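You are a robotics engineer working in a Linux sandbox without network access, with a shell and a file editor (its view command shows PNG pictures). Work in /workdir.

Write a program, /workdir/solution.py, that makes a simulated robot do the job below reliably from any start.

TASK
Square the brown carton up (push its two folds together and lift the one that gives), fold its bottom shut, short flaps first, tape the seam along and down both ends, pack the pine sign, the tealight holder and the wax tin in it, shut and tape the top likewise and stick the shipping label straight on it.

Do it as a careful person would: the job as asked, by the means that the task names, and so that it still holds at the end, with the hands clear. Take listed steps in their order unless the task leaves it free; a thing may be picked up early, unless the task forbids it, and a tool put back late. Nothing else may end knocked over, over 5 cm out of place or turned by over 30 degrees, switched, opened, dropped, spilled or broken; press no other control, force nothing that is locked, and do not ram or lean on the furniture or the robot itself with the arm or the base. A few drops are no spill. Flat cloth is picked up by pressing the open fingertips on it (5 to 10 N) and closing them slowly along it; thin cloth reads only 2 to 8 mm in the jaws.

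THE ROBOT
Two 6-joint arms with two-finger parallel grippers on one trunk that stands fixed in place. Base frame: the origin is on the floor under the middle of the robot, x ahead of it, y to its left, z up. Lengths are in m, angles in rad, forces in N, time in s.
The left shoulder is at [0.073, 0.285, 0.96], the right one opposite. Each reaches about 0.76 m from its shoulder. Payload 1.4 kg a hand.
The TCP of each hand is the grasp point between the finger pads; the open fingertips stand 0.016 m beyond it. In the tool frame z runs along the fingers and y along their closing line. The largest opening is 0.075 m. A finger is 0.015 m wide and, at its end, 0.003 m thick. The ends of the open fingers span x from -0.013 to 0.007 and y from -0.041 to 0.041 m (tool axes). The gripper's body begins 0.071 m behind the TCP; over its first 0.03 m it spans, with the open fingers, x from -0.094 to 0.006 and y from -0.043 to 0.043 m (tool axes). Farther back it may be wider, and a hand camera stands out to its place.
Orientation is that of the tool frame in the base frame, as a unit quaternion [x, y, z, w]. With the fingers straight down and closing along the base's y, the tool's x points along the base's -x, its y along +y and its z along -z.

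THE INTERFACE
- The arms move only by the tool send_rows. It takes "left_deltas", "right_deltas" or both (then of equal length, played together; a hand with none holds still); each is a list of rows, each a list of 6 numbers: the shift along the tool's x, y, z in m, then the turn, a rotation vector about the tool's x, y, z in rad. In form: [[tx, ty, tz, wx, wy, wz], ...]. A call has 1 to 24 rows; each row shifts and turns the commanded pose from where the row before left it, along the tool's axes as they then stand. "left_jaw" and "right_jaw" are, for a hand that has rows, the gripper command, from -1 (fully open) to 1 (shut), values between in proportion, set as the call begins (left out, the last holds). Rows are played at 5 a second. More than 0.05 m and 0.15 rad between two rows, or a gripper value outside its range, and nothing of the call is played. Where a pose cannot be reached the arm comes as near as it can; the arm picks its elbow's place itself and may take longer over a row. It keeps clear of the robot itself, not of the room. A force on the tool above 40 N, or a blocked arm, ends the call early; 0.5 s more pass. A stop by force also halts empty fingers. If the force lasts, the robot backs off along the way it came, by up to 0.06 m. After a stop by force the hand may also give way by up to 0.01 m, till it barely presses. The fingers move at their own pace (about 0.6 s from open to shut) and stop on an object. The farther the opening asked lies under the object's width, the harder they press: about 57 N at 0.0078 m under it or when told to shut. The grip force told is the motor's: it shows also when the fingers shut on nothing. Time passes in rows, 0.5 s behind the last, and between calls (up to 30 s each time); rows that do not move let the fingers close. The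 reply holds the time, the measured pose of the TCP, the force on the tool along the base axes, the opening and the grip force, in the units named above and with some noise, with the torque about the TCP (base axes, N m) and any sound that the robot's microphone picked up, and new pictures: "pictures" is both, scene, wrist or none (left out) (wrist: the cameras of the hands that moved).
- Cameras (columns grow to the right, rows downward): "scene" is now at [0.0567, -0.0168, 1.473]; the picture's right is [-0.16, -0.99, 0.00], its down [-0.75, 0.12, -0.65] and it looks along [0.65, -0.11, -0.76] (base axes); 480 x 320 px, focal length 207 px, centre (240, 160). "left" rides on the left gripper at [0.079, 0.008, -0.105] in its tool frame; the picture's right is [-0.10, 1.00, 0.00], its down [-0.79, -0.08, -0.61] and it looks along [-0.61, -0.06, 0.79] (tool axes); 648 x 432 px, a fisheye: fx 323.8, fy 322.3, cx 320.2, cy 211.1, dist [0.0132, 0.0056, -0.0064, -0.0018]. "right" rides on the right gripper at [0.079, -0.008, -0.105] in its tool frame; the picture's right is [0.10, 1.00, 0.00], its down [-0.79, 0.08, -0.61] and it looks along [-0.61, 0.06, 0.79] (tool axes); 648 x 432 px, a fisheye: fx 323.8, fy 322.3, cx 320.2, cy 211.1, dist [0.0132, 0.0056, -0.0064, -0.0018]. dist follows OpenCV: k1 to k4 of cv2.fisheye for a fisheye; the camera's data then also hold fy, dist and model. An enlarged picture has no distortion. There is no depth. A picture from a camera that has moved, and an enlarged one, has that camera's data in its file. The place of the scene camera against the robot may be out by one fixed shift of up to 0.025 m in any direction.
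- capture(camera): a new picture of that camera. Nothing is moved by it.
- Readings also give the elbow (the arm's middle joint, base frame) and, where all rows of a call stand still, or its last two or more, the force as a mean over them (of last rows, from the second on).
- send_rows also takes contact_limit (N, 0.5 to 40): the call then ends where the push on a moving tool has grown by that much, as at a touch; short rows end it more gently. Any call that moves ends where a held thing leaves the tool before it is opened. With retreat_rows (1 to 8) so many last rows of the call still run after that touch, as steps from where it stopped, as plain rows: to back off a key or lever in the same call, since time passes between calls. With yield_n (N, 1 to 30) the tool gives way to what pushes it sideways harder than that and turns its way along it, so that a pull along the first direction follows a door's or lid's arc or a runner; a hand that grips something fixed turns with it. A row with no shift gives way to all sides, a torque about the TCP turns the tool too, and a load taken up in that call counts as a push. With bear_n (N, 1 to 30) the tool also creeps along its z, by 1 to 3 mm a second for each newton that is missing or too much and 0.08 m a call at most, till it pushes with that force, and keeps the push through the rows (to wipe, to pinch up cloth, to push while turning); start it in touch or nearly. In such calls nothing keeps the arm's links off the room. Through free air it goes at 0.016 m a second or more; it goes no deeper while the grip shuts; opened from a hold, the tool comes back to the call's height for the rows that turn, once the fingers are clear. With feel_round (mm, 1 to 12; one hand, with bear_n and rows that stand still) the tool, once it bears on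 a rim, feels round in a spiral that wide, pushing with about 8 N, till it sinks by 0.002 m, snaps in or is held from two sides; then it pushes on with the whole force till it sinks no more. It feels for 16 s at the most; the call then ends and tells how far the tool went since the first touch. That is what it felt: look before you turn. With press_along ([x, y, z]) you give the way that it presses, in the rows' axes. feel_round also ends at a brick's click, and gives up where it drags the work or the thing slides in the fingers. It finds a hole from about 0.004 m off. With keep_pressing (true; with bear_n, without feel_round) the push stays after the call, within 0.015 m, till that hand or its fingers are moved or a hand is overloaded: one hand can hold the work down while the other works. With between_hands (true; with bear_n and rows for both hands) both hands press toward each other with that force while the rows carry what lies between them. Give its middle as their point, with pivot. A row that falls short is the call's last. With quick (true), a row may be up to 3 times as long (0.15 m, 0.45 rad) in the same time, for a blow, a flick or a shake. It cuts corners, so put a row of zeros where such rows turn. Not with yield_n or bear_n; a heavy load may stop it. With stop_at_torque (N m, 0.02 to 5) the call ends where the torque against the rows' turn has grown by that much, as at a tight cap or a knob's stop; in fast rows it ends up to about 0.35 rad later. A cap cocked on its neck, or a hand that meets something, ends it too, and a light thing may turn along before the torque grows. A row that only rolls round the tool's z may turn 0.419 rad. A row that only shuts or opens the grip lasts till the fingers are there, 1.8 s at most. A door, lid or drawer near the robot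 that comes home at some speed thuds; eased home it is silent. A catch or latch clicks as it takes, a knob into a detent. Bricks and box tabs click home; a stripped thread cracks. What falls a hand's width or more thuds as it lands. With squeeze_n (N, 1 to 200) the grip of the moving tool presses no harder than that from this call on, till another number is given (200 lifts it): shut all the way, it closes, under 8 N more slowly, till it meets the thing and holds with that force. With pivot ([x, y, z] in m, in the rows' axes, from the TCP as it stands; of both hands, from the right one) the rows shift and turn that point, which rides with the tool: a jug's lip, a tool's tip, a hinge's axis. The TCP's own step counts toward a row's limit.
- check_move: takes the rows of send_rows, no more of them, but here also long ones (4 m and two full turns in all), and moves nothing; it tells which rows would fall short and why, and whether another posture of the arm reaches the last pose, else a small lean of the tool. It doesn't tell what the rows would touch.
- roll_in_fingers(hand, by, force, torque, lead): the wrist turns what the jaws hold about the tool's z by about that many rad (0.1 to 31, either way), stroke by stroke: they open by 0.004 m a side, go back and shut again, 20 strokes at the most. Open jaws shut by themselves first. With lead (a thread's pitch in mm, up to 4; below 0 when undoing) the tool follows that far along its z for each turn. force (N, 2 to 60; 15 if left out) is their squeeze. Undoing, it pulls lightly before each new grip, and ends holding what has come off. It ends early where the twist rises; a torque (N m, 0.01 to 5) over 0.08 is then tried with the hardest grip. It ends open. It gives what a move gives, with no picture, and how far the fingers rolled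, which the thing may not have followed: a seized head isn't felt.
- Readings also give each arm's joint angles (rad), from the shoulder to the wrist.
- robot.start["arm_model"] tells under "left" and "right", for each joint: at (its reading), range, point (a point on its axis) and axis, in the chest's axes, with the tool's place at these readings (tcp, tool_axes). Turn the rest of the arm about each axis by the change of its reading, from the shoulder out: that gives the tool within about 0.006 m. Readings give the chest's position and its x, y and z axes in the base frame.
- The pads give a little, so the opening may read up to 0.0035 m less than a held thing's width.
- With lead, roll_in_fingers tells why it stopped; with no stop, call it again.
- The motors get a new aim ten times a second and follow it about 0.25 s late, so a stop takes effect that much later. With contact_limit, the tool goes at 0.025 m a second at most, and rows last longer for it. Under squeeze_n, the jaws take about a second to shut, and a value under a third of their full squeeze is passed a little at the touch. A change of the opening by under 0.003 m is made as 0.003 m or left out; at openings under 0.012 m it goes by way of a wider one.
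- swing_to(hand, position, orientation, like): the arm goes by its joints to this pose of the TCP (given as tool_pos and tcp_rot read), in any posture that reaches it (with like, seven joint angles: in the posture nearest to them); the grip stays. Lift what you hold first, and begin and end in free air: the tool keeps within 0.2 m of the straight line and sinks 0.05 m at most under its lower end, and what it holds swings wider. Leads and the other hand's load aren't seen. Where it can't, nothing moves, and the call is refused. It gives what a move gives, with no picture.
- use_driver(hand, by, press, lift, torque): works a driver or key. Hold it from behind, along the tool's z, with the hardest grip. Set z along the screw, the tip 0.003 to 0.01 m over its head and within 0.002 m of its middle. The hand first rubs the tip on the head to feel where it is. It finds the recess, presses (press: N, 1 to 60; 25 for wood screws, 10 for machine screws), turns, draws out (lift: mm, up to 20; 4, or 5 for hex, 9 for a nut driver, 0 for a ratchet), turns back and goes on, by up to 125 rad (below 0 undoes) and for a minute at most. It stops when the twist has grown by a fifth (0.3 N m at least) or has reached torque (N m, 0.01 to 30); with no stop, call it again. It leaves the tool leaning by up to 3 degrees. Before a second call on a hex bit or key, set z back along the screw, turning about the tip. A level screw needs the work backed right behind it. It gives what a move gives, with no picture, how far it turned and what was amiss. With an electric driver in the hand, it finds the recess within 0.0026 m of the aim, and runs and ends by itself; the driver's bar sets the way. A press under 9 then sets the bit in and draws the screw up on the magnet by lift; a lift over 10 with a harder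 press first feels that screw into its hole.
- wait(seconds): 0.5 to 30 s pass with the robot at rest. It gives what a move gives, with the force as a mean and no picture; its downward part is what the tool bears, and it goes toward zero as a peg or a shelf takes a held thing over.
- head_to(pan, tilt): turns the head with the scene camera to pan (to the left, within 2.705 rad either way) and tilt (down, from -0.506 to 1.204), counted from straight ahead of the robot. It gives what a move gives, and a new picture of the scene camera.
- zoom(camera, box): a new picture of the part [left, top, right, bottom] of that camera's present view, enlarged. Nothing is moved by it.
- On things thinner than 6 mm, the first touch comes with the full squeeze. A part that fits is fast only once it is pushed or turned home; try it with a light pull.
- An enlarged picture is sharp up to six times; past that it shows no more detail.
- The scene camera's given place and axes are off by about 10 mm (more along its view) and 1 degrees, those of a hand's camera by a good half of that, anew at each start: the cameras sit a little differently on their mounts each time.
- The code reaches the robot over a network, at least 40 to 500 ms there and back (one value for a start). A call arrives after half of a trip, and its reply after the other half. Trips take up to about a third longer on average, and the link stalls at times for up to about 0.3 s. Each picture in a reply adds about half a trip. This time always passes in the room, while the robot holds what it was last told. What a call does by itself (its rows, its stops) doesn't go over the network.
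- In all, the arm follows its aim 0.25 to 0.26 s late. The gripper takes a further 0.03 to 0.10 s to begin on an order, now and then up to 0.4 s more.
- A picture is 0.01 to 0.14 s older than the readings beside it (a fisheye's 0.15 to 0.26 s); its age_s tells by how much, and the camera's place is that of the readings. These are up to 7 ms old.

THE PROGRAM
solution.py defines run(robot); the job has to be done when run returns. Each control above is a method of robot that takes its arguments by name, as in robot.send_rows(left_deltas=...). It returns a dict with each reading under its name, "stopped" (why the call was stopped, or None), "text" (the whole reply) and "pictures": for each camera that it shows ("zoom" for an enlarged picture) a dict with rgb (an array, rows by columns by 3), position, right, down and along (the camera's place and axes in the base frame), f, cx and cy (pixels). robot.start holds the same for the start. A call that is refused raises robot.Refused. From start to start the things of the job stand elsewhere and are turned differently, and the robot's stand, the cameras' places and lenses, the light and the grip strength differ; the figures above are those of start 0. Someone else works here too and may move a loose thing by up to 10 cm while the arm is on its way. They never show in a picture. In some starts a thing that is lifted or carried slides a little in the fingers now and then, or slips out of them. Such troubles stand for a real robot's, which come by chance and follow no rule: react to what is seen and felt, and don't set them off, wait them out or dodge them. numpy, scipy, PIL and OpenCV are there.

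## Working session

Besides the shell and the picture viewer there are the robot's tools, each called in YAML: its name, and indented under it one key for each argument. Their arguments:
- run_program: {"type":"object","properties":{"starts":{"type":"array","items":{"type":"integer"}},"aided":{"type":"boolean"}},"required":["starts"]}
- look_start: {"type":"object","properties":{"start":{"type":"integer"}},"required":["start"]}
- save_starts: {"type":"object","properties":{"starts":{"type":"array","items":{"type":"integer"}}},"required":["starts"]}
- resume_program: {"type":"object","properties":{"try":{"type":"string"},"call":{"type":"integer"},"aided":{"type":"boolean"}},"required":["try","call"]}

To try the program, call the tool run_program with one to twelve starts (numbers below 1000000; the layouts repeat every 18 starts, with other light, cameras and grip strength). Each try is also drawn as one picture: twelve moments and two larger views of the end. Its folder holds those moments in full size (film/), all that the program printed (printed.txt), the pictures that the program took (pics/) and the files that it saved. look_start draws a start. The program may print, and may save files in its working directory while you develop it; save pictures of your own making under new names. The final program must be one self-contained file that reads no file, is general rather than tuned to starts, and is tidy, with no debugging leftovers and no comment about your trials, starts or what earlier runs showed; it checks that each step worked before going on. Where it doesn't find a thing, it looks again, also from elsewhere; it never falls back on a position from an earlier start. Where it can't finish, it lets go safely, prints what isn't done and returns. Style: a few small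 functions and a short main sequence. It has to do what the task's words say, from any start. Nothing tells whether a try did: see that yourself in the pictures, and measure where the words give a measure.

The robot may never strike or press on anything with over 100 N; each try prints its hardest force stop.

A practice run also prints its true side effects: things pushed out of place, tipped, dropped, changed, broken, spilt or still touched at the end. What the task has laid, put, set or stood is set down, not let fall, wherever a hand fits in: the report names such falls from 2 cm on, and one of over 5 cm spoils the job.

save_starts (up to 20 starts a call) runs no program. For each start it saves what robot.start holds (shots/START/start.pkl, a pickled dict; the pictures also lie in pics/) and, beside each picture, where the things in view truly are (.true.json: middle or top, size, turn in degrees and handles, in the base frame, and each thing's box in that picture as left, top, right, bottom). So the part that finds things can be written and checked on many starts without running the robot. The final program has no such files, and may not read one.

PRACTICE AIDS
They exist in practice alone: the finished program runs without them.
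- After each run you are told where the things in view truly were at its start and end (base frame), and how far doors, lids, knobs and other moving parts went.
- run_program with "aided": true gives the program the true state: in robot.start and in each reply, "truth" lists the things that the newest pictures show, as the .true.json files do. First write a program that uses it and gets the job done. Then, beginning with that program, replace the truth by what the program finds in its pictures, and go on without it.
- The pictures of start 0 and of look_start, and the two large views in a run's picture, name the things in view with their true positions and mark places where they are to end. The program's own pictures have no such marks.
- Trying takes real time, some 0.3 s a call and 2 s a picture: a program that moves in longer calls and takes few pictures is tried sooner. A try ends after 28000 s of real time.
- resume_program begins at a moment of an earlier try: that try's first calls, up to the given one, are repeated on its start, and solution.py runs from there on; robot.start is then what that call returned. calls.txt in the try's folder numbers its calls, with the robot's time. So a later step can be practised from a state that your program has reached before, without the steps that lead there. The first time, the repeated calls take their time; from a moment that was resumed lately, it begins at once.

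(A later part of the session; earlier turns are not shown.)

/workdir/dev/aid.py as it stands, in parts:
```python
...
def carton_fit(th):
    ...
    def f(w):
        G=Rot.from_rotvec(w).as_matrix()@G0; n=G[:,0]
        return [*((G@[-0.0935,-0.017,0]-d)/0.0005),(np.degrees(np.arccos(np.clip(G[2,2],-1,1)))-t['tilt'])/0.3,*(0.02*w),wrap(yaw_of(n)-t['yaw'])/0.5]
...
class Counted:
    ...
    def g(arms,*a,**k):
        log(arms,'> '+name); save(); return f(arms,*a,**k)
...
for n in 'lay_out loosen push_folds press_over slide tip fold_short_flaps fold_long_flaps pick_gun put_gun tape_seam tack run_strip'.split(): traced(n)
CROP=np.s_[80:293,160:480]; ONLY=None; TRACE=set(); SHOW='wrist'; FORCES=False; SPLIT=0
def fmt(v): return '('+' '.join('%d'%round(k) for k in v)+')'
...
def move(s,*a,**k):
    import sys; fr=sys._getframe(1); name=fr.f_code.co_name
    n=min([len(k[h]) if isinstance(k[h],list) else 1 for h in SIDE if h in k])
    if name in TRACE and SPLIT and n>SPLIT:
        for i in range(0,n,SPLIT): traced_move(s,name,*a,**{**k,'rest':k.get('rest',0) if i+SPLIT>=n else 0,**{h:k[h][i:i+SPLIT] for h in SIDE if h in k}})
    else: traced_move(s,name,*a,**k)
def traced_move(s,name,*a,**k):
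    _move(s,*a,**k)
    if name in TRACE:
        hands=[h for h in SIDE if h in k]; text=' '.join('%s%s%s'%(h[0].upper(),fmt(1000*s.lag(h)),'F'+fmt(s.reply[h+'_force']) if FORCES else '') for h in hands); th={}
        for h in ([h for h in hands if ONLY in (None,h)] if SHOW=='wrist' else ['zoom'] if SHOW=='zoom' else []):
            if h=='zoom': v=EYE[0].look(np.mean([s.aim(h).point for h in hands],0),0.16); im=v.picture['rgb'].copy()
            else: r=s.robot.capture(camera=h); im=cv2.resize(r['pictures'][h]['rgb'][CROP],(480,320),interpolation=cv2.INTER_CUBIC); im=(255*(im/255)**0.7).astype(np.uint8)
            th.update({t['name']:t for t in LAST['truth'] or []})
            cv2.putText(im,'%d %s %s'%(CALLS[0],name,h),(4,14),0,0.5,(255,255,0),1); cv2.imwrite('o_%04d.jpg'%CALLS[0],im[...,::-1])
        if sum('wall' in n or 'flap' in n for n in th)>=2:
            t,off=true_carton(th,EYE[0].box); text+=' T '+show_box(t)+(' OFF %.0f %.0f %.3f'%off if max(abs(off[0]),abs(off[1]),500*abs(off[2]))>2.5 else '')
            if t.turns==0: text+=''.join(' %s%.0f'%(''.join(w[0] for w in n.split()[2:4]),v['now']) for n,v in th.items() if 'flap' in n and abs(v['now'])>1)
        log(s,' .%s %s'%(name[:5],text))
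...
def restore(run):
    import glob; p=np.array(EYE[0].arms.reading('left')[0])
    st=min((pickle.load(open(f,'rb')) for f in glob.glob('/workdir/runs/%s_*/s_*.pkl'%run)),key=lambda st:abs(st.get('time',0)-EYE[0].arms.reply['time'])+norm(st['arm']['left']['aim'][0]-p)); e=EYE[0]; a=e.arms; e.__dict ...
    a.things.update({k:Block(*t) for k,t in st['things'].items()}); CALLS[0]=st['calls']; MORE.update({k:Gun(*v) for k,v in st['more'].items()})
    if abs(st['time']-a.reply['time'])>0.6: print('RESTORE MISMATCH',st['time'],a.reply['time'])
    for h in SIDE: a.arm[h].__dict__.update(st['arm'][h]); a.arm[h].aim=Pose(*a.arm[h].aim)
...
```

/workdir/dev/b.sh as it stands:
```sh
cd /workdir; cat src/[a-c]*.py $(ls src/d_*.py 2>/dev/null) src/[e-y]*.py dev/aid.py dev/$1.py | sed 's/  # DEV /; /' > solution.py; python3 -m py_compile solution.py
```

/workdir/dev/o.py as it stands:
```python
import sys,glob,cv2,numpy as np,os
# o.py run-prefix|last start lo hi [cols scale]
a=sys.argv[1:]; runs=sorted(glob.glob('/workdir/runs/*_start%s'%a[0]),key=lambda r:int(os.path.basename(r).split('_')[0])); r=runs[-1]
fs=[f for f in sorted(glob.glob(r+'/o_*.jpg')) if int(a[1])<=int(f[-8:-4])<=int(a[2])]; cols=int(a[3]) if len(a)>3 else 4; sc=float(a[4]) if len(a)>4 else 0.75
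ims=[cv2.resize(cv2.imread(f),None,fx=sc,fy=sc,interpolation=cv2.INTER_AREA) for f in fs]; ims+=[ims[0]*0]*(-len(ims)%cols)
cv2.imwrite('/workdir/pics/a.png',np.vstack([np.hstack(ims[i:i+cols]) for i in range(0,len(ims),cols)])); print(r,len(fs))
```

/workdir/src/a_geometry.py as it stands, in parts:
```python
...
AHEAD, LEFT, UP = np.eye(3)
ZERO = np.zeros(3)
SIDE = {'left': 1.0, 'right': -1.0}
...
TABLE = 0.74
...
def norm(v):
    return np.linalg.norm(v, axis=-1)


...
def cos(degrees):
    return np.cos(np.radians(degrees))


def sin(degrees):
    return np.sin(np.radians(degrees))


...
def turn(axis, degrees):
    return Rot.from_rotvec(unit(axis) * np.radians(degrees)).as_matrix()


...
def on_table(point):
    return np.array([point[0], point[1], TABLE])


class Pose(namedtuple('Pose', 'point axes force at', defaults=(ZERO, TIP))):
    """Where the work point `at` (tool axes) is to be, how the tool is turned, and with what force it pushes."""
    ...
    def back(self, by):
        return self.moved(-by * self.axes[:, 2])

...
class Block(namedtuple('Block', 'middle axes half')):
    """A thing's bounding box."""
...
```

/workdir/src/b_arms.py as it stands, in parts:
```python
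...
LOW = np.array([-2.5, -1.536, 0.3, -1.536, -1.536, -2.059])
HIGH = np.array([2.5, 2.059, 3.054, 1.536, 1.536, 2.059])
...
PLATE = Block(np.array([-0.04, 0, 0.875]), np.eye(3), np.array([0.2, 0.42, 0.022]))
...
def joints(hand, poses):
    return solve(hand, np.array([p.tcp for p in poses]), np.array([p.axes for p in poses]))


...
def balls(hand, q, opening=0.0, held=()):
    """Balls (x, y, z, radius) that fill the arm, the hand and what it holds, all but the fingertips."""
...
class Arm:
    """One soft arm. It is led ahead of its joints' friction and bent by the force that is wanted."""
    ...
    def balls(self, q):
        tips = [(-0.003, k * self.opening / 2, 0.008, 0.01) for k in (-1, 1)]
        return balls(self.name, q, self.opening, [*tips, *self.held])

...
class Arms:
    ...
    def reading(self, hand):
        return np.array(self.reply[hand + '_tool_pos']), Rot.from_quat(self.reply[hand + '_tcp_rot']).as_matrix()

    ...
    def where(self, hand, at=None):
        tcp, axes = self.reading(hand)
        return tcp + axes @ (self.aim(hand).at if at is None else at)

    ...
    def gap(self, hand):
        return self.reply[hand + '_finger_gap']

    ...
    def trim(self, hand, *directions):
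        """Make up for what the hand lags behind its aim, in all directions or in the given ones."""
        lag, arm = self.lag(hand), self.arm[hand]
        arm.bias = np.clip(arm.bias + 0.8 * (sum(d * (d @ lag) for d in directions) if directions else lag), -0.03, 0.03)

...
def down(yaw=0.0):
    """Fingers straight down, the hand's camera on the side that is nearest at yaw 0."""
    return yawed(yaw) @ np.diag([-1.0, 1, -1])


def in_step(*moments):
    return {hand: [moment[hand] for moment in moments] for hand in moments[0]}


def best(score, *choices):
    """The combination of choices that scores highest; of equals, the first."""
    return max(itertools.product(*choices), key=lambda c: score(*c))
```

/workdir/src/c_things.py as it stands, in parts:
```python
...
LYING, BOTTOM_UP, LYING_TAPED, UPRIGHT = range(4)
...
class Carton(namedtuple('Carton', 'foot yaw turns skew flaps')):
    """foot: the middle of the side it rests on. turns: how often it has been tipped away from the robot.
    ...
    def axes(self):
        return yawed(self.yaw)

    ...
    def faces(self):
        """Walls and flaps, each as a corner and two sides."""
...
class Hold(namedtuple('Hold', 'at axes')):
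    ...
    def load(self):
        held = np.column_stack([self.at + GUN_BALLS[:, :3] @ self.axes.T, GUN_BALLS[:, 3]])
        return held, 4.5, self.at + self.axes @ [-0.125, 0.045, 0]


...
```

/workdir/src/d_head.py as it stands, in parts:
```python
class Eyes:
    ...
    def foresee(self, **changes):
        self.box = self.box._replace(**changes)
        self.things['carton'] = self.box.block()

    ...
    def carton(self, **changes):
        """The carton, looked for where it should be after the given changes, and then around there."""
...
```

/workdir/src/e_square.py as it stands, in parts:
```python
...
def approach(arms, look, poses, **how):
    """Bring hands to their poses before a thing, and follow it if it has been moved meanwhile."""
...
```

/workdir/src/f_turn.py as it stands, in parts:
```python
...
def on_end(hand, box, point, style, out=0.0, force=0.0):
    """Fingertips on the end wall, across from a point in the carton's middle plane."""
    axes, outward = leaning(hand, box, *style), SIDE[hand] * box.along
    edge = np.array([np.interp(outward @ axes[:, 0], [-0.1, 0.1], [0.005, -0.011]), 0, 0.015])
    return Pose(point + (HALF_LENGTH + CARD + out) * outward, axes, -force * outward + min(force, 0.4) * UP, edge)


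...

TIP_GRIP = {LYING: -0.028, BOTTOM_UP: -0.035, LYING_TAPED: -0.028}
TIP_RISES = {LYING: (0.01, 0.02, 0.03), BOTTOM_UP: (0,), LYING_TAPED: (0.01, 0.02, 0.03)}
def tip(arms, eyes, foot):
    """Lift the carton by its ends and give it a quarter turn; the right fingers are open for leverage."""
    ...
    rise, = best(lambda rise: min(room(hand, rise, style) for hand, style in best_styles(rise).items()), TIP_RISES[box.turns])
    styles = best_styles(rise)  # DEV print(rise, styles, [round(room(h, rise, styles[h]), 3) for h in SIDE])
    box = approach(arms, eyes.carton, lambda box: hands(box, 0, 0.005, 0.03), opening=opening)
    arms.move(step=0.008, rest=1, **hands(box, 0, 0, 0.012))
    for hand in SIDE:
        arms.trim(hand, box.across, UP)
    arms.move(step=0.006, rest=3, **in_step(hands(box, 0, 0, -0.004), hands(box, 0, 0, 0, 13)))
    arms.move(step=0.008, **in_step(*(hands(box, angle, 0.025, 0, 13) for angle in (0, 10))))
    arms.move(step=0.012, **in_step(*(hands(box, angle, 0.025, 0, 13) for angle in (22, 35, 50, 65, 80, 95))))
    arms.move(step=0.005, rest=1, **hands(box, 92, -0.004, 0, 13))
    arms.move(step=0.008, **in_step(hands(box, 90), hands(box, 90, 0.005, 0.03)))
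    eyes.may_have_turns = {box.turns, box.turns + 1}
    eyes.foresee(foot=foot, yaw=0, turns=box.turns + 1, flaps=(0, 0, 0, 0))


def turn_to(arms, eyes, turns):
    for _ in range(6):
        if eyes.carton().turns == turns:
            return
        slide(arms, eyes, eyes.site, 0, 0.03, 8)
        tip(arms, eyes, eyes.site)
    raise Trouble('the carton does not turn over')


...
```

resume_program:
  try: "095_start4"
  call: 119
  aided: true

```text
start 4: the program ran to its end; ended at 272 s after 24 calls; force stops 0; side effects: none; picture: runs/096_start4/film.png
truly, at the start (base frame, m): pine sign middle [0.517, -0.491, 0.764], turned -33.0 degrees; brown carton inside top [0.453, -0.12, 0.818], turned -94.0 degrees; tealight holder middle [0.49, -0.618, 0.775], turned -39.0 degrees; wax tin middle [0.409, -0.562, 0.769], turned -35.0 degrees; shipping label middle [0.588, 0.34, 0.83], turned -95.0 degrees; brown carton left bottom flap middle [0.415, -0.087, 0.748], turned to 0.0 degrees (shut 90.0, open 0.0); brown carton front bottom flap middle [0.409, -0.117, 0.742], turned to 0.0 degrees (shut 90.0, open 0.0); brown carton left wall middle [0.499, -0.093, 0.748], turned to 2.0 degrees (shut 90.0, open 0.0); brown carton back bottom flap middle [0.399, -0.266, 0.751], turned to 0.0 degrees (shut 90.0, open 0.0); red work board middle [0.477, -0.548, 0.747], turned -35.0 degrees; brown carton right bottom flap middle [0.4, -0.297, 0.744], turned to -0.0 degrees (shut 90.0, open 0.0); brown carton left top flap middle [0.584, -0.099, 0.748], turned to 0.0 degrees (shut 90.0, open 0.0); brown carton back wall middle [0.487, -0.272, 0.751], turned to 178.0 degrees (shut 90.0, open 0.0); red tape gun middle [0.504, 0.207, 0.784],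 turned -5.0 degrees; black work board middle [0.516, 0.274, 0.747], turned -95.0 degrees
truly, at the end (base frame, m): brown carton middle [0.417, 0.024, 0.749], turned -116.0 degrees; pine sign middle [0.517, -0.491, 0.764], turned -33.0 degrees; brown carton inside top [0.375, 0.039, 0.826], turned -116.0 degrees; tealight holder middle [0.49, -0.618, 0.775], turned -39.0 degrees; wax tin middle [0.409, -0.562, 0.769], turned -35.0 degrees; shipping label middle [0.588, 0.34, 0.83], turned -95.0 degrees; brown carton back top flap middle [0.466, -0.077, 0.881], turned to 6.4 degrees (shut 90.0, open 0.0); brown carton right top flap middle [0.43, -0.141, 0.809], turned to -1.1 degrees (shut 90.0, open 0.0); brown carton left wall middle [0.449, 0.088, 0.826], turned to 66.5 degrees (shut 90.0, open 0.0); brown carton left bottom flap middle [0.373, 0.126, 0.826], turned to 0.4 degrees (shut 90.0, open 0.0); brown carton left top flap middle [0.525, 0.05, 0.825], turned to -0.0 degrees (shut 90.0, open 0.0); brown carton back wall middle [0.387, -0.038, 0.886], turned to 113.5 degrees (shut 90.0, open 0.0); brown carton right wall middle [0.354, -0.102, 0.81], turned to 66.5 degrees (shut 90.0, open 0.0); brown carton front top flap middle [0.496, -0.016, 0.75], turned to 1.3 degrees (shut 90.0, open 0.0); black work board middle [0.516, 0.274, 0.747], turned -95.0 degrees; brown carton back bottom flap middle [0.307, 0.001, 0.887], turned to -0.9 degrees (shut 90.0, open 0.0)
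truly, parts that move: brown carton left bottom flap turns from 90 (shut) to 0 (open) degrees: 0 at the start, 0 to 3.4 on the way, 0.4 at the end; brown carton front bottom flap turns from 90 (shut) to 0 (open) degrees: 0 at the start, -2.3 to 1.4 on the way, 1.3 at the end; brown carton left wall turns from 90 (shut) to 0 (open) degrees: 2 at the start, 2 to 135 on the way, 66.5 at the end; brown carton back bottom flap turns from 90 (shut) to 0 (open) degrees: 0 at the start, -1.8 to 0 on the way, -0.9 at the end; brown carton right bottom flap turns from 90 (shut) to 0 (open) degrees: -0 at the start, -0 to 2.9 on the way, 1.2 at the end; brown carton left top flap turns from 90 (shut) to 0 (open) degrees: 0 at the start, 0 to 0 on the way, -0 at the end; brown carton back wall turns from 90 (shut) to 0 (open) degrees: 178 at the start, 45 to 178 on the way, 113.5 at the end; brown carton back top flap turns from 90 (shut) to 0 (open) degrees: 0 at the start, 0 to 18.4 on the way, 6.4 at the end
 232 #119 > tip
 232 #120 BOX 0 (0.445 -0.013) y3 a89
0.03 {'left': (16, 10, 180), 'right': (16, 20, 180)} [np.float64(-0.004), 0.012]
 244 #126  .tip L(-2 1 2)F(0 2 6) R(-1 3 -2)F(2 -4 4) T 0 (0.441 -0.011) y3 a89 rb1 bb-1
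 248 #128  .tip L(5 4 2)F(1 9 -1) R(2 -2 1)F(-2 -8 -2) T 0 (0.439 -0.009) y4 a90 rb1 bb-1
 251 #130  .tip L(15 6 -2)F(-3 9 -5) R(-5 -3 11)F(1 -7 -6) T 0 (0.436 -0.008) y8 a91 OFF 11 4 0.041 rb1 bb-1
 254 #132  .tip L(14 9 -8)F(-2 7 -3) R(-4 -1 17)F(1 -10 -8) T 0 (0.434 -0.008) y6 a92 OFF 36 8 0.078 rb1 bb-1
 256 #134  .tip L(17 24 -12)F(-8 -2 1) R(13 -27 1)F(-10 3 1) T 0 (0.425 0.013) y-28 a82 OFF 1 3 0.006 rb1 fb1
 259 #136  .tip L(17 26 -7)F(-8 -4 1) R(8 -27 -8)F(-9 2 4) T 0 (0.422 0.021) y-29 a80 OFF 2 3 0.007 bt8 rb1 fb1
 261 #138  .tip L(16 26 -24)F(2 2 6) R(6 -27 -21)F(1 -2 8) T 0 (0.426 0.021) y-29 a79 OFF 5 1 0.007 bt18 rb1 fb1
 265 #140  .tip L(3 1 -6)F(-8 -5 3) R(-2 -2 -1)F(-9 7 2) T 0 (0.415 0.019) y-26 a67 OFF 0 4 0.005 bt6 rt-1 fb1
 265 #141 BOX 1 (0.429 -0.036) y-2 a89[-12  54   3   3] TRUE 0 (0.415 0.019) y-26 a67 OFF 0 4 Q 0.96 0.00 0.49
 265 #142 BOX 0 (0.425 0.022) y-27 a63 TRUE 0 (0.415 0.019) y-26 a67 OFF 0 4
```

```bash
cd /workdir && python3 dev/o.py 4 126 136 3 0.9
```

```text
/workdir/runs/096_start4 6
```

View /workdir/pics/a.png

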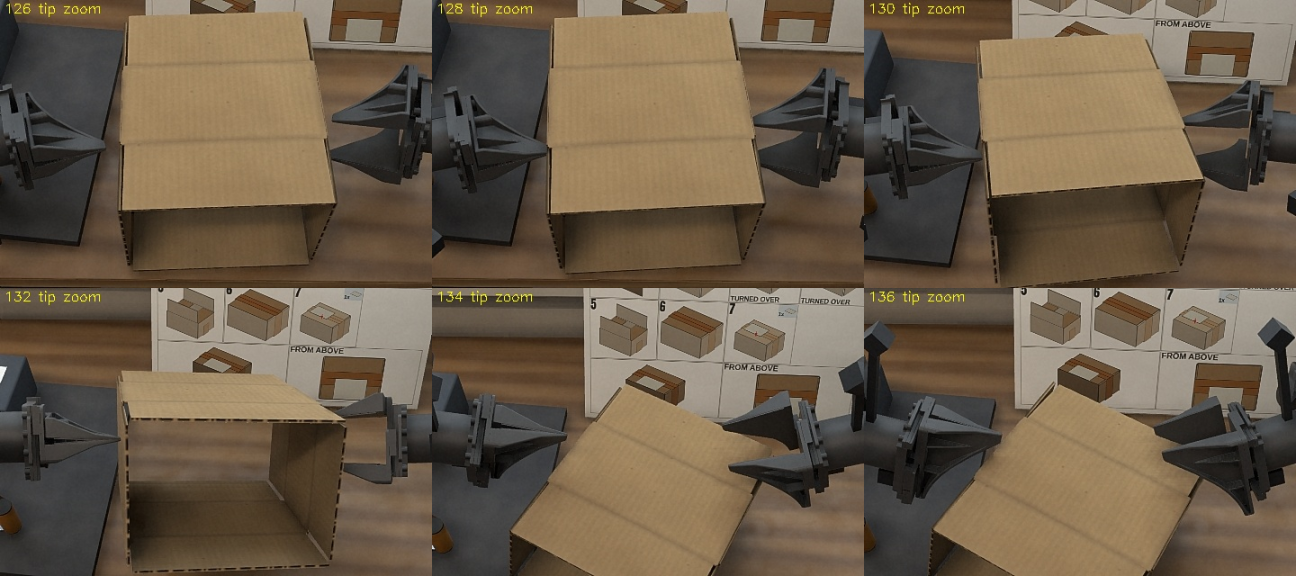

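```bash
cd /workdir && python3 - <<'E'
p='dev/aid.py'; s=open(p).read()
s=s.replace("""            if t.turns==0: text+=""","""            if LOCAL:
                o,K,_=carton_fit(th); text+=' in '+' '.join(fmt(1000*K.T@(s.where(h)-o))+fmt(100*K.T@s.reading(h)[1][:,2]) for h in hands)
            elif t.turns==0: text+=""").replace("FORCES=False; SPLIT=0","FORCES=False; SPLIT=0; LOCAL=False")
open(p,'w').write(s)
p='src/f_turn.py'; s=open(p).read()
s=s.replace("for angle in (22, 35, 50, 65, 80, 95)","for angle in np.linspace(18, 95, 11)")
open(p,'w').write(s)
E
cat > dev/m3.py <<'E'
TRACE={'tip'}; SHOW='zoom'; FORCES=True; SPLIT=1; LOCAL=True
def main(arms,eyes):
    restore('095')
    tip(arms,eyes,eyes.site); eyes.carton()
E
sh dev/b.sh m3
```

```text
(no output)
```

resume_program:
  try: "095_start4"
  call: 119
  aided: true

```text
start 4: the program ran to its end; ended at 288 s after 46 calls; force stops 0; side effects: order carton back top is still touched; picture: runs/097_start4/film.png
truly, at the start (base frame, m): pine sign middle [0.517, -0.491, 0.764], turned -33.0 degrees; brown carton inside top [0.453, -0.12, 0.818], turned -94.0 degrees; tealight holder middle [0.49, -0.618, 0.775], turned -39.0 degrees; wax tin middle [0.409, -0.562, 0.769], turned -35.0 degrees; shipping label middle [0.588, 0.34, 0.83], turned -95.0 degrees; brown carton left bottom flap middle [0.415, -0.087, 0.748], turned to 0.0 degrees (shut 90.0, open 0.0); brown carton front bottom flap middle [0.409, -0.117, 0.742], turned to 0.0 degrees (shut 90.0, open 0.0); brown carton left wall middle [0.499, -0.093, 0.748], turned to 2.0 degrees (shut 90.0, open 0.0); brown carton back bottom flap middle [0.399, -0.266, 0.751], turned to 0.0 degrees (shut 90.0, open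 0.0); red work board middle [0.477, -0.548, 0.747], turned -35.0 degrees; brown carton right bottom flap middle [0.4, -0.297, 0.744], turned to -0.0 degrees (shut 90.0, open 0.0); brown carton left top flap middle [0.584, -0.099, 0.748], turned to 0.0 degrees (shut 90.0, open 0.0); brown carton back wall middle [0.487, -0.272, 0.751], turned to 178.0 degrees (shut 90.0, open 0.0); red tape gun middle [0.504, 0.207, 0.784], turned -5.0 degrees; black work board middle [0.516, 0.274, 0.747], turned -95.0 degrees
truly, at the end (base frame, m): brown carton middle [0.391, 0.006, 0.742], turned -92.0 degrees; pine sign middle [0.517, -0.491, 0.764], turned -33.0 degrees; shipping label middle [0.588, 0.34, 0.83], turned -95.0 degrees; brown carton back top flap middle [0.477, -0.077, 0.87], turned to 3.7 degrees (shut 90.0, open 0.0); brown carton right top flap middle [0.472, -0.143, 0.806], turned to 0.2 degrees (shut 90.0, open 0.0); brown carton back wall middle [0.389, -0.074, 0.872], turned to 122.4 degrees (shut 90.0, open 0.0); brown carton left top flap middle [0.478, 0.07, 0.808], turned to 0.0 degrees (shut 90.0, open 0.0); brown carton right wall middle [0.387, -0.141, 0.806], turned to 57.6 degrees (shut 90.0, open 0.0); brown carton left wall middle [0.393, 0.072, 0.808], turned to 57.6 degrees (shut 90.0, open 0.0); brown carton back bottom flap middle [0.3, -0.072, 0.873], turned to -0.8 degrees (shut 90.0, open 0.0); brown carton right bottom flap middle [0.302, -0.137, 0.806], turned to 1.1 degrees (shut 90.0, open 0.0); brown carton left bottom flap middle [0.308, 0.075, 0.808], turned to 0.4 degrees (shut 90.0, open 0.0); black work board middle [0.516, 0.274, 0.747], turned -95.0 degrees; brown carton front top flap middle [0.48, 0.003, 0.743], turned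 to 1.3 degrees (shut 90.0, open 0.0); label feeder middle [0.614, 0.337, 0.792], turned -95.0 degrees; red tape gun middle [0.433, 0.413, 0.784], turned -77.0 degrees
truly, parts that move: brown carton left bottom flap turns from 90 (shut) to 0 (open) degrees: 0 at the start, 0 to 0.4 on the way, 0.4 at the end; brown carton front bottom flap turns from 90 (shut) to 0 (open) degrees: 0 at the start, 0 to 2.7 on the way, 1.3 at the end; brown carton left wall turns from 90 (shut) to 0 (open) degrees: 2 at the start, 2 to 104.5 on the way, 57.6 at the end; brown carton back bottom flap turns from 90 (shut) to 0 (open) degrees: 0 at the start, -1.2 to 0 on the way, -0.8 at the end; brown carton right bottom flap turns from 90 (shut) to 0 (open) degrees: -0 at the start, -0 to 1.2 on the way, 1.1 at the end; brown carton left top flap turns from 90 (shut) to 0 (open) degrees: 0 at the start, 0 to 0 on the way, 0 at the end; brown carton back wall turns from 90 (shut) to 0 (open) degrees: 178 at the start, 75.5 to 178 on the way, 122.4 at the end; brown carton right wall turns from 90 (shut) to 0 (open) degrees: 88.7 at the start, 57.6 to 104.5 on the way, 57.6 at the end
) T 0 (0.430 -0.008) y6 a90 OFF 2 1 0.019 in (-24 100 29)(17 -99 -3) (-26 -111 30)(32 94 -11)
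 253 #134  .tip L(15 6 0)F(-3 9 -6) R(-5 -3 7)F(0 -7 -6) T 0 (0.434 -0.007) y8 a90 OFF 11 3 0.042 in (-23 100 29)(11 -99 -1) (-26 -110 32)(39 91 -13)
 255 #136  .tip L(14 7 -3)F(-3 9 -6) R(-6 -2 9)F(1 -8 -6) T 0 (0.434 -0.007) y8 a91 OFF 19 4 0.056 in (-24 100 31)(10 -100 -1) (-26 -110 34)(40 91 -13)
 257 #138  .tip L(15 7 -8)F(-2 8 -4) R(-3 -2 14)F(1 -8 -7) T 0 (0.434 -0.010) y7 a93 OFF 25 7 0.068 in (-24 102 31)(9 -100 2) (-27 -108 34)(41 90 -17)
 259 #140  .tip L(16 8 -5)F(-3 7 -4) R(-2 -2 18)F(1 -8 -8) T 0 (0.432 -0.007) y7 a91 OFF 34 8 0.075 in (-24 101 30)(6 -100 1) (-28 -109 33)(44 88 -16)
 261 #142  .tip L(15 9 -9)F(0 3 -4) R(-1 -7 16)F(-4 -3 -2) T 0 (0.424 0.016) y-19 a82 OFF 3 1 0.006 in (-30 81 131)(46 -88 -14) (57 -103 113)(-20 93 -31)
 262 #144  .tip L(18 21 -9)F(-5 0 1) R(10 -25 4)F(-8 2 0) T 0 (0.423 0.014) y-19 a82 OFF 1 3 0.006 in (-19 77 134)(41 -90 -15) (47 -81 130)(-27 91 -32)
 264 #146  .tip L(18 22 -11)F(-7 -1 2) R(11 -26 2)F(-10 4 1) T 0 (0.423 0.014) y-19 a82 OFF 1 2 0.005 in (-14 77 138)(38 -91 -18) (51 -80 133)(-31 89 -32)
 266 #148  .tip L(17 23 -10)F(-8 -1 3) R(11 -25 0)F(-9 3 2) T 0 (0.423 0.014) y-19 a82 OFF 1 2 0.005 in (-8 79 134)(35 -92 -19) (55 -79 133)(-34 88 -33)
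 268 #150  .tip L(15 24 -7)F(-7 -3 2) R(12 -26 0)F(-9 3 2) T 0 (0.423 0.014) y-19 a82 OFF 1 2 0.005 in (-1 80 126)(31 -93 -21) (57 -77 127)(-37 87 -33)
 269 #152  .tip L(16 24 -7)F(-8 -3 1) R(11 -26 -3)F(-9 2 2) T 0 (0.423 0.014) y-19 a82 OFF 1 2 0.005 in (4 81 117)(27 -94 -22) (62 -76 121)(-40 86 -32)
 271 #154  .tip L(16 25 -7)F(-8 -3 1) R(9 -26 -8)F(-9 3 3) T 0 (0.424 0.015) y-19 a82 OFF 2 2 0.005 in (6 80 106)(24 -95 -22) (66 -74 114)(-42 85 -32)
 273 #156  .tip L(16 25 -8)F(-7 -2 2) R(4 -26 -17)F(-7 2 5) T 0 (0.425 0.015) y-19 a82 OFF 2 2 0.005 in (7 79 101)(21 -95 -21) (70 -73 118)(-44 85 -29)
 276 #158  .tip L(17 25 -22)F(-1 2 7) R(-1 -24 -43)F(-4 0 14) T 0 (0.428 0.016) y-18 a82 OFF 5 -0 0.004 in (-1 73 91)(22 -95 -19) (66 -81 117)(-40 90 -20)
 278 #160  .tip L(6 2 -8)F(3 1 0) R(-7 -5 -31)F(3 -2 5) T 0 (0.431 0.015) y-18 a78 OFF 7 -0 0.009 in (-3 103 76)(29 -93 -22) (72 -92 109)(-34 91 -23)
 280 #162  .tip L(4 2 -4)F(-8 -5 2) R(-5 0 -9)F(-9 6 3) T 0 (0.391 0.006) y-2 a58 in (73 163 96)(-1 -96 -27) (90 -112 101)(-10 96 -25)
 280 #163 BOX 1 (0.410 -0.032) y-9 a89[111  52  -2 -13] TRUE 0 (0.391 0.006) y-2 a58 Q 0.96 -0.01 0.49
 280 #164 BOX 0 (0.395 0.004) y-2 a58
```

```bash
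cd /workdir && cat dev/lay.py dev/off.py | cut -c1-260; ls shots | head -30 | tr '\n' ' '
```

```text
import json,numpy as np
for i in range(18):
    th={}
    for c in ('scene','left','right'):
        for t in json.load(open(f'shots/{i}/pics/000_{c}.true.json'))['things']: th.setdefault(t['name'],t)
    t=th['brown carton inside']; a=np.radians(t['yaw']+90); f=np.array([np.cos(a),np.sin(a)]); s=np.array([-f[1],f[0]])
    c=np.array(t['top'][:2])+0.045*f
    g=lambda n:(np.round(th[n]['centre'][:2],2).tolist(),int(th[n]['yaw'])) if n in th else None
    print(i,'c',c.round(2),int(t['yaw']+90),'Ay %.2f Cy %.2f'%((c+.105*s)[1],(c-.255*s)[1]),'blk',g('black work board'),'gun',g('red tape gun'),'lab',g('shipping label'),'red',g('red work board'))
# offline helpers: exec(open('dev/off.py').read())
import glob,pickle,sys
exec(''.join(open(f).read() for f in sorted(glob.glob('/workdir/src/[a-y]*.py'))+['/workdir/dev/aid.py']).replace('  # DEV ','; '))
def records(run):
    f=open(glob.glob('/workdir/runs/%s*/data.pkl'%run)[0],'rb'); whole=None
    while True:
        try: d=pickle.load(f)
        except EOFError: return
        if d['whole'] is not None: whole=View(d['whole'],d['mount'])
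        whole.remount(d['mount']); d['pic']['rgb']=cv2.imdecode(d['pic']['rgb'],1); d['w']=whole
        d['view']=lambda d=d:View(d['pic'],d['mount'],d['w'],d['hidden']); d['th']={t['name']:t for t in d['truth'] or []}
        yield d
def drawn(v,text,*shapes):
    im=(v.picture['rgb']*(0.65+0.35*v.open)[...,None]).astype(np.uint8)
    for s in shapes:
        for u in v.project(Sketch(s,v.eye,0.005).points): cv2.circle(im,tuple(int(k) for k in np.round(u)),0,(0,255,255),-1)
    cv2.putText(im,text,(4,14),0,0.5,(255,255,0),1); return im[...,::-1]
def sheet(ims,cols=3,sc=1.0):
    ims=[cv2.resize(i,None,fx=sc,fy=sc,interpolation=cv2.INTER_AREA) for i in ims]; ims+=[ims[0]*0]*(-len(ims)%cols)
    cv2.imwrite('/workdir/pics/a.png',np.vstack([np.hstack(ims[i:i+cols]) for i in range(0,len(ims),cols)]))
0 1 10 11 12 13 14 15 16 17 2 3 4 5 6 7 8 9 
```

```bash
cd /workdir && python3 dev/lay.py | cut -c1-150; cat > /tmp/t.py <<'E'
exec(open('dev/off.py').read())
class A(Arms):
    def __init__(s,things):
        s.things=things; s.arm={h:Arm(h,ZERO,np.eye(3)) for h in SIDE}
st=pickle.load(open('runs/095_start4/s_119.pkl','rb')); arms=A({k:Block(*t) for k,t in st['things'].items()})
def parts(hand,pose):
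    q,m=joints(hand,[pose]); b=balls(hand,q,0,())[0]; g={n:(t.gap(b[:,:3])-b[:,3]) for n,t in arms.things.items() if n!='carton'}
    g['table']=b[:,2]-TABLE-b[:,3]; g['plate']=PLATE.gap(b[:,:3])-b[:,3]; n=min(g,key=lambda n:g[n].min())
    return '%5.2f(J%d) %4d %s%d'%(m[0],1+np.argmin(np.minimum(q[0]-LOW,HIGH-q[0])),1000*g[n].min(),n[:3],g[n].argmin())
for x in (0.33,0.44):
  box=Carton(on_table([x,0]),0,LYING,90,(0,)*4)
  for tilt in (14,22):
    for spin in (180,0):
      for z in (0.078,):
        print(x,tilt,spin,'|'.join(parts('left',on_end('left',box,box.foot+[-0.03,0,z],(tilt,t,spin))) for t in (0,20,40,60)),'||','|'.join(parts('left',on_end('left',box,box.foot+[0,0,0.155],(tilt,t,spin))) for t in (110,130,150)))
E
python3 /tmp/t.py
```

```text
0 c [ 0.43 -0.09] -3 Ay 0.01 Cy -0.35 blk None gun ([0.56, 0.21], 3) lab ([0.63, 0.35], -87) red ([0.51, -0.48], -96)
1 c [0.43 0.04] 0 Ay 0.15 Cy -0.21 blk ([0.44, 0.34], -90) gun ([0.43, 0.27], 0) lab ([0.5, 0.41], -90) red None
2 c [ 0.43 -0.12] 8 Ay -0.02 Cy -0.37 blk ([0.49, 0.27], -91) gun ([0.48, 0.2], -1) lab ([0.56, 0.34], -91) red ([0.46, -0.5], 92)
3 c [0.39 0.06] -6 Ay 0.17 Cy -0.19 blk None gun ([0.49, 0.36], -3) lab ([0.57, 0.5], -93) red ([0.46, -0.36], -70)
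4 c [ 0.5  -0.12] -4 Ay -0.02 Cy -0.38 blk ([0.52, 0.27], -95) gun ([0.5, 0.21], -5) lab ([0.59, 0.34], -95) red ([0.48, -0.55], -35)
5 c [0.45 0.06] -14 Ay 0.16 Cy -0.19 blk None gun ([0.51, 0.3], 5) lab ([0.57, 0.44], -85) red ([0.45, -0.4], 82)
6 c [0.51 0.01] -17 Ay 0.12 Cy -0.23 blk ([0.58, 0.38], -87) gun ([0.58, 0.31], 3) lab ([0.65, 0.45], -87) red ([0.5, -0.45], -170)
7 c [ 0.45 -0.02] 4 Ay 0.08 Cy -0.28 blk ([0.49, 0.26], -93) gun ([0.48, 0.2], -3) lab ([0.56, 0.33], -93) red ([0.5, -0.5], 173)
8 c [0.36 0.09] 2 Ay 0.20 Cy -0.16 blk None gun ([0.41, 0.33], 0) lab ([0.48, 0.47], -90) red ([0.48, -0.37], 30)
9 c [ 0.38 -0.01] 2 Ay 0.10 Cy -0.26 blk None gun ([0.5, 0.25], 1) lab ([0.57, 0.39], -89) red ([0.43, -0.42], 14)
10 c [0.4  0.18] -6 Ay 0.29 Cy -0.07 blk ([0.42, 0.48], -93) gun ([0.41, 0.41], -3) lab ([0.49, 0.55], -93) red None
11 c [0.4  0.02] -7 Ay 0.13 Cy -0.23 blk ([0.48, 0.35], -86) gun ([0.48, 0.28], 4) lab ([0.54, 0.43], -86) red ([0.42, -0.34], -96)
12 c [ 0.43 -0.04] 4 Ay 0.06 Cy -0.30 blk None gun ([0.47, 0.26], -10) lab ([0.56, 0.39], -100) red ([0.5, -0.48], 82)
13 c [0.45 0.01] 10 Ay 0.11 Cy -0.24 blk None gun ([0.55, 0.24], -2) lab ([0.63, 0.38], -92) red None
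14 c [ 0.33 -0.  ] 0 Ay 0.10 Cy -0.26 blk None gun ([0.33, 0.22], 0) lab ([0.4, 0.36], -90) red ([0.32, -0.46], 55)
15 c [ 0.3  -0.01] -2 Ay 0.09 Cy -0.27 blk None gun ([0.35, 0.2], 1) lab ([0.42, 0.34], -89) red None
16 c [0.29 0.09] 13 Ay 0.19 Cy -0.16 blk ([0.38, 0.37], -85) gun ([0.38, 0.3], 5) lab ([0.44, 0.45], -85) red None
17 c [0.34 0.01] 11 Ay 0.12 Cy -0.24 blk None gun ([0.39, 0.23], -1) lab ([0.46, 0.36], -91) red ([0.42, -0.44], -93)
0.33 14 180 -0.68(J4)   11 bla13|-0.28(J4)   -3 bla13| 0.17(J4)   -2 tab13| 0.22(J5)   -5 tab13 ||  0.21(J5)   55 gun11| 0.20(J5)   62 bla11| 0.20(J5)   63 gun10
0.33 14 0 -1.14(J4)   -5 pla8|-0.80(J4)  -39 pla9|-0.24(J4)  -20 pla9| 0.18(J3)    0 bla20 ||  0.19(J5)   70 bla20| 0.17(J5)   77 gun19| 0.07(J4)   69 gun19
0.33 22 180 -0.82(J4)   13 bla13|-0.38(J4)    3 pla20| 0.13(J4)    8 tab13| 0.36(J5)    8 tab13 ||  0.34(J5)   53 gun11| 0.34(J5)   66 gun14| 0.12(J4)   69 gun17
0.33 22 0 -1.27(J4)  -14 pla8|-0.94(J4)  -52 pla9|-0.25(J4)  -19 pla9| 0.14(J3)   20 tab20 ||  0.33(J5)   75 gun20| 0.29(J5)   84 gun19|-0.04(J4)   70 gun19
0.44 14 180 -0.20(J4)  -27 gun10| 0.20(J4)  -26 gun23| 0.22(J5)  -27 gun23| 0.22(J5)  -28 gun23 ||  0.21(J5)   14 gun11| 0.20(J5)   10 gun11|-0.12(J4)   13 gun11
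0.44 14 0 -0.52(J4)  -16 gun20|-0.12(J4)  -19 gun20| 0.28(J5)  -22 gun20| 0.25(J5)  -25 gun20 ||  0.20(J5)    1 gun20| 0.10(J4)   12 gun20|-0.39(J4)   32 gun20
0.44 22 180 -0.30(J4)  -24 gun22| 0.13(J4)  -24 gun22| 0.36(J5)  -23 gun22| 0.36(J5)  -23 gun22 ||  0.34(J5)   21 gun11| 0.14(J4)   16 gun11|-0.24(J4)   17 gun11
0.44 22 0 -0.62(J4)  -16 gun20|-0.18(J4)  -31 gun20| 0.39(J4)  -32 gun20| 0.42(J5)  -35 gun20 ||  0.33(J5)   21 gun20|-0.03(J4)   28 gun20|-0.59(J4)   39 gun20
```

```bash
cd /workdir && python3 - <<'E'
p='src/f_turn.py'; s=open(p).read()
a=s.index("TIP_GRIP = "); b=s.index("def turn_to")
s=s[:a]+'''TIP_GRIP = {LYING: (-0.03, 0, 0), BOTTOM_UP: (-0.04, 0, 0), LYING_TAPED: (-0.03, 0, 0)}


def tip(arms, eyes, foot):
    """Lift the carton by its ends, off its middle, so that it swings a quarter turn, and stand it down."""
    def hand_at(hand, box, style, k, lift=0.0, out=0.0, force=0.0, ahead=0.0):
        after = box._replace(turns=box.turns + 1, foot=foot, yaw=0)
        start, end = box.middle + box.axes @ TIP_GRIP[box.turns], after.middle + turn(LEFT, 90) @ TIP_GRIP[box.turns]
        tilt, toward, spin = style
        point = start + k * (end - start) + lift * UP + ahead * AHEAD
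        return on_end(hand, box._replace(yaw=(1 - k) * box.yaw), point, (tilt, toward + k * SWEEP, spin), out, force)

    def hands(box, *how):
        return {hand: hand_at(hand, box, styles[hand], *how) for hand in SIDE}

    def room(hand, style):
        way = [hand_at(hand, box, style, *how) for how in ((0, 0, 0.025), (0, 0), (0.5, 0.03), (1, 0.03), (1, -0.005), (1, 0, 0.025))]
        return min(0.012, arms.room(['carton'], **{hand: way}))

    box = eyes.carton()
    styles = {hand: best(lambda *style: room(hand, style), TILTS, (40, 50, 30, 60), (180, 0)) for hand in SIDE}  # DEV print(styles, [round(float(room(h, styles[h])), 3) for h in SIDE])
    box = approach(arms, eyes.carton, lambda box: hands(box, 0, 0.005, 0.03), opening=0)
    arms.move(step=0.008, rest=1, **hands(box, 0, 0, 0.012))
    for hand in SIDE:
        arms.trim(hand, box.across, UP)
    arms.move(step=0.006, rest=3, **in_step(hands(box, 0, 0, -0.004), hands(box, 0, 0, 0, SQUEEZE)))
    arms.move(step=0.008, **in_step(*(hands(box, k, 0.04 * k, 0, SQUEEZE, -0.05 * k) for k in np.linspace(0, 1, 9)[1:])))
    arms.move(step=0.005, rest=1, **in_step(*(hands(box, 1, lift, 0, SQUEEZE, ahead) for lift, ahead in ((0.01, -0.04), (-0.008, 0)))))
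    arms.move(step=0.008, **in_step(hands(box, 1), hands(box, 1, 0.005, 0.03)))
    eyes.may_have_turns = {box.turns, box.turns + 1}
    eyes.foresee(foot=foot, yaw=0, turns=box.turns + 1, flaps=(0, 0, 0, 0))


'''+s[b:]
open(p,'w').write(s)
E
cat > dev/m3.py <<'E'
TRACE={'tip'}; SHOW='zoom'; FORCES=False; SPLIT=2; LOCAL=True
SWEEP=60; TILTS=(42,48); SQUEEZE=13
def main(arms,eyes):
    restore('095')
    tip(arms,eyes,eyes.site); eyes.carton()
E
sh dev/b.sh m3
```

```text
(no output)
```

resume_program:
  try: "095_start4"
  call: 119
  aided: true

```text
start 4: the program ran to its end; ended at 272 s after 24 calls; force stops 0; side effects: none; picture: runs/098_start4/film.png
truly, at the start (base frame, m): pine sign middle [0.517, -0.491, 0.764], turned -33.0 degrees; brown carton inside top [0.453, -0.12, 0.818], turned -94.0 degrees; tealight holder middle [0.49, -0.618, 0.775], turned -39.0 degrees; wax tin middle [0.409, -0.562, 0.769], turned -35.0 degrees; shipping label middle [0.588, 0.34, 0.83], turned -95.0 degrees; brown carton left bottom flap middle [0.415, -0.087, 0.748], turned to 0.0 degrees (shut 90.0, open 0.0); brown carton front bottom flap middle [0.409, -0.117, 0.742], turned to 0.0 degrees (shut 90.0, open 0.0); brown carton left wall middle [0.499, -0.093, 0.748], turned to 2.0 degrees (shut 90.0, open 0.0); brown carton back bottom flap middle [0.399, -0.266, 0.751], turned to 0.0 degrees (shut 90.0, open 0.0); red work board middle [0.477, -0.548, 0.747], turned -35.0 degrees; brown carton right bottom flap middle [0.4, -0.297, 0.744], turned to -0.0 degrees (shut 90.0, open 0.0); brown carton left top flap middle [0.584, -0.099, 0.748], turned to 0.0 degrees (shut 90.0, open 0.0); brown carton back wall middle [0.487, -0.272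, 0.751], turned to 178.0 degrees (shut 90.0, open 0.0); red tape gun middle [0.504, 0.207, 0.784], turned -5.0 degrees; black work board middle [0.516, 0.274, 0.747], turned -95.0 degrees
truly, at the end (base frame, m): brown carton middle [0.371, -0.014, 0.866], turned -28.0 degrees; pine sign middle [0.517, -0.491, 0.764], turned -33.0 degrees; brown carton inside top [0.406, 0.054, 0.911], turned -28.0 degrees; shipping label middle [0.588, 0.34, 0.83], turned -95.0 degrees; brown carton back wall middle [0.498, 0.071, 0.866], turned to 119.1 degrees (shut 90.0, open 0.0); brown carton back bottom flap middle [0.498, 0.071, 0.955], turned to 0.0 degrees (shut 90.0, open 0.0); brown carton left wall middle [0.34, 0.079, 0.866], turned to 60.9 degrees (shut 90.0, open 0.0); brown carton left bottom flap middle [0.341, 0.078, 0.951], turned to 1.3 degrees (shut 90.0, open 0.0); brown carton back top flap middle [0.498, 0.071, 0.778], turned to 0.0 degrees (shut 90.0, open 0.0); brown carton right wall middle [0.528, -0.022, 0.866], turned to 60.9 degrees (shut 90.0, open 0.0); brown carton left top flap middle [0.34, 0.079, 0.782], turned to -0.2 degrees (shut 90.0, open 0.0); brown carton right bottom flap middle [0.528, -0.021, 0.951], turned to 1.2 degrees (shut 90.0, open 0.0); brown carton front bottom flap middle [0.371, -0.014, 0.955], turned to -0.1 degrees (shut 90.0, open 0.0); brown carton right top flap middle [0.528, -0.022, 0.782], turned to -0.0 degrees (shut 90.0, open 0.0); brown carton front top flap middle [0.371, -0.013, 0.778], turned to 1.6 degrees (shut 90.0, open 0.0); black work board middle [0.516, 0.274, 0.747], turned -95.0 degrees
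truly, parts that move: brown carton left bottom flap turns from 90 (shut) to 0 (open) degrees: 0 at the start, 0 to 1.4 on the way, 1.3 at the end; brown carton front bottom flap turns from 90 (shut) to 0 (open) degrees: 0 at the start, -0.1 to 0 on the way, -0.1 at the end; brown carton left wall turns from 90 (shut) to 0 (open) degrees: 2 at the start, 2 to 88.7 on the way, 60.9 at the end; brown carton back bottom flap turns from 90 (shut) to 0 (open) degrees: 0 at the start, -1.2 to 0 on the way, 0 at the end; brown carton right bottom flap turns from 90 (shut) to 0 (open) degrees: -0 at the start, -0 to 1.2 on the way, 1.2 at the end; brown carton left top flap turns from 90 (shut) to 0 (open) degrees: 0 at the start, -0.2 to 0 on the way, -0.2 at the end; brown carton back wall turns from 90 (shut) to 0 (open) degrees: 178 at the start, 91.3 to 178 on the way, 119.1 at the end; brown carton right wall turns from 90 (shut) to 0 (open) degrees: 88.7 at the start, 34.6 to 88.7 on the way, 60.9 at the end
 232 #119 > tip
 232 #120 BOX 0 (0.445 -0.011) y3 a88
{'left': (48, 40, 0), 'right': (42, 40, 180)} [0.012, 0.012]
 244 #126  .tip L(-6 3 -7) R(1 4 -1) T 0 (0.441 -0.011) y3 a88 in (-20 117 7)(58 -67 -47) (-27 -124 1)(52 74 -44)
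 248 #128  .tip L(24 46 -19) R(21 -21 -11) T 0 (0.434 0.020) y5 a40 OFF 1 -25 0.065 in (-45 84 17)(41 -59 -69) (-44 -49 -54)(45 89 0)
 250 #130  .tip L(6 62 -46) R(17 -25 -10) T 0 (0.431 0.023) y10 a35 OFF 16 -19 0.083 in (-42 62 37)(40 -69 -61) (-46 -46 -43)(46 88 -7)
 252 #132  .tip L(7 57 -35) R(13 -23 -12) T 0 (0.418 0.027) y17 a40 OFF 9 -35 0.100 in (-30 43 50)(12 -39 -91) (-53 -52 -48)(38 93 3)
 254 #134  .tip L(3 55 -32) R(6 -23 -13) T 0 (0.409 0.027) y25 a41 OFF 20 -33 0.116 in (-31 40 54)(7 -30 -95) (-52 -54 -49)(36 93 5)
 256 #136  .tip L(3 52 -26) R(3 -24 -22) T 0 (0.391 0.024) y38 a42 OFF 41 -29 0.133 in (-36 42 53)(11 -19 -98) (-57 -53 -48)(39 91 16)
 261 #138  .tip L(11 59 -30) R(5 -31 -29) T 1 (0.440 -0.016) y48 a36[ 0 -1  1  1] OFF -13 0 0.007 in (-35 44 44)(39 -41 -82) (-56 -46 -44)(66 65 38)
 265 #140  .tip L(5 8 2) R(-4 -1 -3) T 1 (0.434 0.028) y62 a61[0 0 1 1] in (-33 41 82)(71 -20 -67) (-37 -93 -150)(66 44 61)
 265 #141 BOX 1 (0.473 0.021) y13 a89[ 2 71  3 23] TRUE 1 (0.434 0.028) y62 a61[0 0 1 1] Q 0.97 -0.04 0.15
 265 #142 BOX 1 (0.512 -0.115) y-5 a92[-12  92  -8  22] TRUE 1 (0.434 0.028) y62 a61[0 0 1 1] Q 0.89 0.09 0.05
 265 #142 TROUBLE the carton is not found
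```

```bash
cd /workdir && cat > /tmp/t.py <<'E'
exec(open('dev/off.py').read())
class A(Arms):
    def __init__(s,things):
        s.things=things; s.arm={h:Arm(h,ZERO,np.eye(3)) for h in SIDE}
def pose(hand,box,foot,style,phi,t0,back=0):
    s,tilt,flip=style; k=phi/90
    now=box._replace(yaw=(1-k)*box.yaw); spin=turn(now.along,max(phi,t0))
    e,n=spin@now.across,spin@UP; z=sin(tilt)*e-SIDE[hand]*cos(tilt)*now.along; y=flip*n
    mid=box.foot+k*(foot-box.foot)+(0.126*sin(phi)+0.078*cos(phi))*UP
    return Pose(mid+now.axes@turn(LEFT,phi)@[-0.126+0.018,s*SIDE[hand],0.077],np.column_stack([np.cross(y,z),y,z])).back(back)
for x in (0.345,0.39,0.45):
  for yaw in (0,-20):
    for t0 in (0,20,35):
        box=Carton(on_table([x,0.0]),yaw,LYING,90,(0,)*4); arms=A({})
        def room(*style):
            r=arms.room([],0.0,left=[pose('left',box,on_table([x-0.01,0]),style,p,t0) for p in (0,20,45,70,88)])
            P=[pose('left',box,box.foot,style,0,t0,b) for b in (0,0.035)]
            q=joints('left',P)[0]; b=balls('left',q,0.035)[:,11:]
            F=box.faces()[[1+3*0,1+3*2,1+3*3,3*2,3*3]]; g=np.array(list(itertools.product(np.linspace(0,1,9),repeat=2))); pts=(F[:,:1]+g@F[:,1:]).reshape(-1,3)
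            return min(r,arms.room([],0.035,left=P),(norm(b[...,None,:3]-pts)-b[...,3:]).min())
        st=best(room,(-0.06,-0.03,0,0.03,0.06),(30,40,50,60,75,90),(1,-1)); q=joints('left',[pose('left',box,on_table([x-0.01,0]),st,p,t0) for p in (0,88)])[0]
        print(x,yaw,t0,st,'%.3f'%room(*st),np.degrees(q).round().astype(int).tolist())
E
python3 /tmp/t.py
```

```text
0.345 0 0 (-0.06, 60, 1) -0.044 [[-90, 45, 143, -98, 60, 90], [-42, 39, 51, 68, -21, 45]]
0.345 0 20 (-0.03, 50, -1) -0.024 [[-69, 21, 171, -84, 26, -111], [-28, 21, 94, 43, -34, -124]]
0.345 0 35 (-0.03, 60, 1) -0.008 [[-84, 5, 144, -18, 40, 41], [-39, 33, 61, 65, -22, 48]]
0.345 -20 0 (-0.03, 90, 1) -0.066 [[-93, 45, 152, -107, 73, 90], [-47, 60, 14, 105, 1, 43]]
0.345 -20 20 (0.06, 40, -1) 0.001 [[-7, 18, 171, -72, -62, -81], [-12, 17, 105, 43, -48, -108]]
0.345 -20 35 (0.03, 40, -1) 0.011 [[-17, 4, 168, -44, -53, -87], [-17, 17, 105, 38, -47, -114]]
0.39 0 0 (-0.06, 60, 1) -0.044 [[-82, 45, 143, -98, 52, 90], [-38, 59, 14, 86, -22, 48]]
0.39 0 20 (-0.03, 50, -1) -0.009 [[-58, 22, 166, -82, 15, -107], [-25, 30, 80, 49, -35, -121]]
0.39 0 35 (-0.06, 50, 1) 0.006 [[-73, 9, 145, -36, 24, 53], [-35, 41, 50, 61, -31, 48]]
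0.39 -20 0 (0.06, 30, -1) -0.066 [[-4, 45, 154, -109, -76, -90], [-9, 27, 97, 39, -59, -107]]
0.39 -20 20 (0.06, 50, -1) 0.007 [[-9, 16, 168, -70, -50, -84], [-13, 26, 85, 56, -38, -106]]
0.39 -20 35 (0.03, 30, 1) 0.030 [[-20, -3, 165, -37, -60, 89], [-19, 23, 88, 39, -55, 57]]
0.45 0 0 (-0.06, 50, 1) -0.055 [[-67, 45, 145, -100, 27, 90], [-31, 62, 14, 79, -32, 52]]
0.45 0 20 (0, 40, 1) 0.016 [[-53, 20, 162, -79, 1, 74], [-23, 44, 49, 61, -44, 58]]
0.45 0 35 (0, 40, 1) 0.026 [[-49, 6, 157, -51, -6, 64], [-23, 44, 49, 61, -44, 58]]
0.45 -20 0 (0.06, 30, -1) -0.026 [[-4, 46, 140, -96, -76, -90], [-8, 41, 75, 50, -59, -104]]
0.45 -20 20 (0.03, 30, 1) 0.028 [[-16, 19, 159, -65, -64, 93], [-16, 38, 64, 50, -56, 61]]
0.45 -20 35 (0.03, 40, 1) 0.045 [[-21, 2, 155, -33, -49, 89], [-19, 43, 52, 63, -46, 62]]
```

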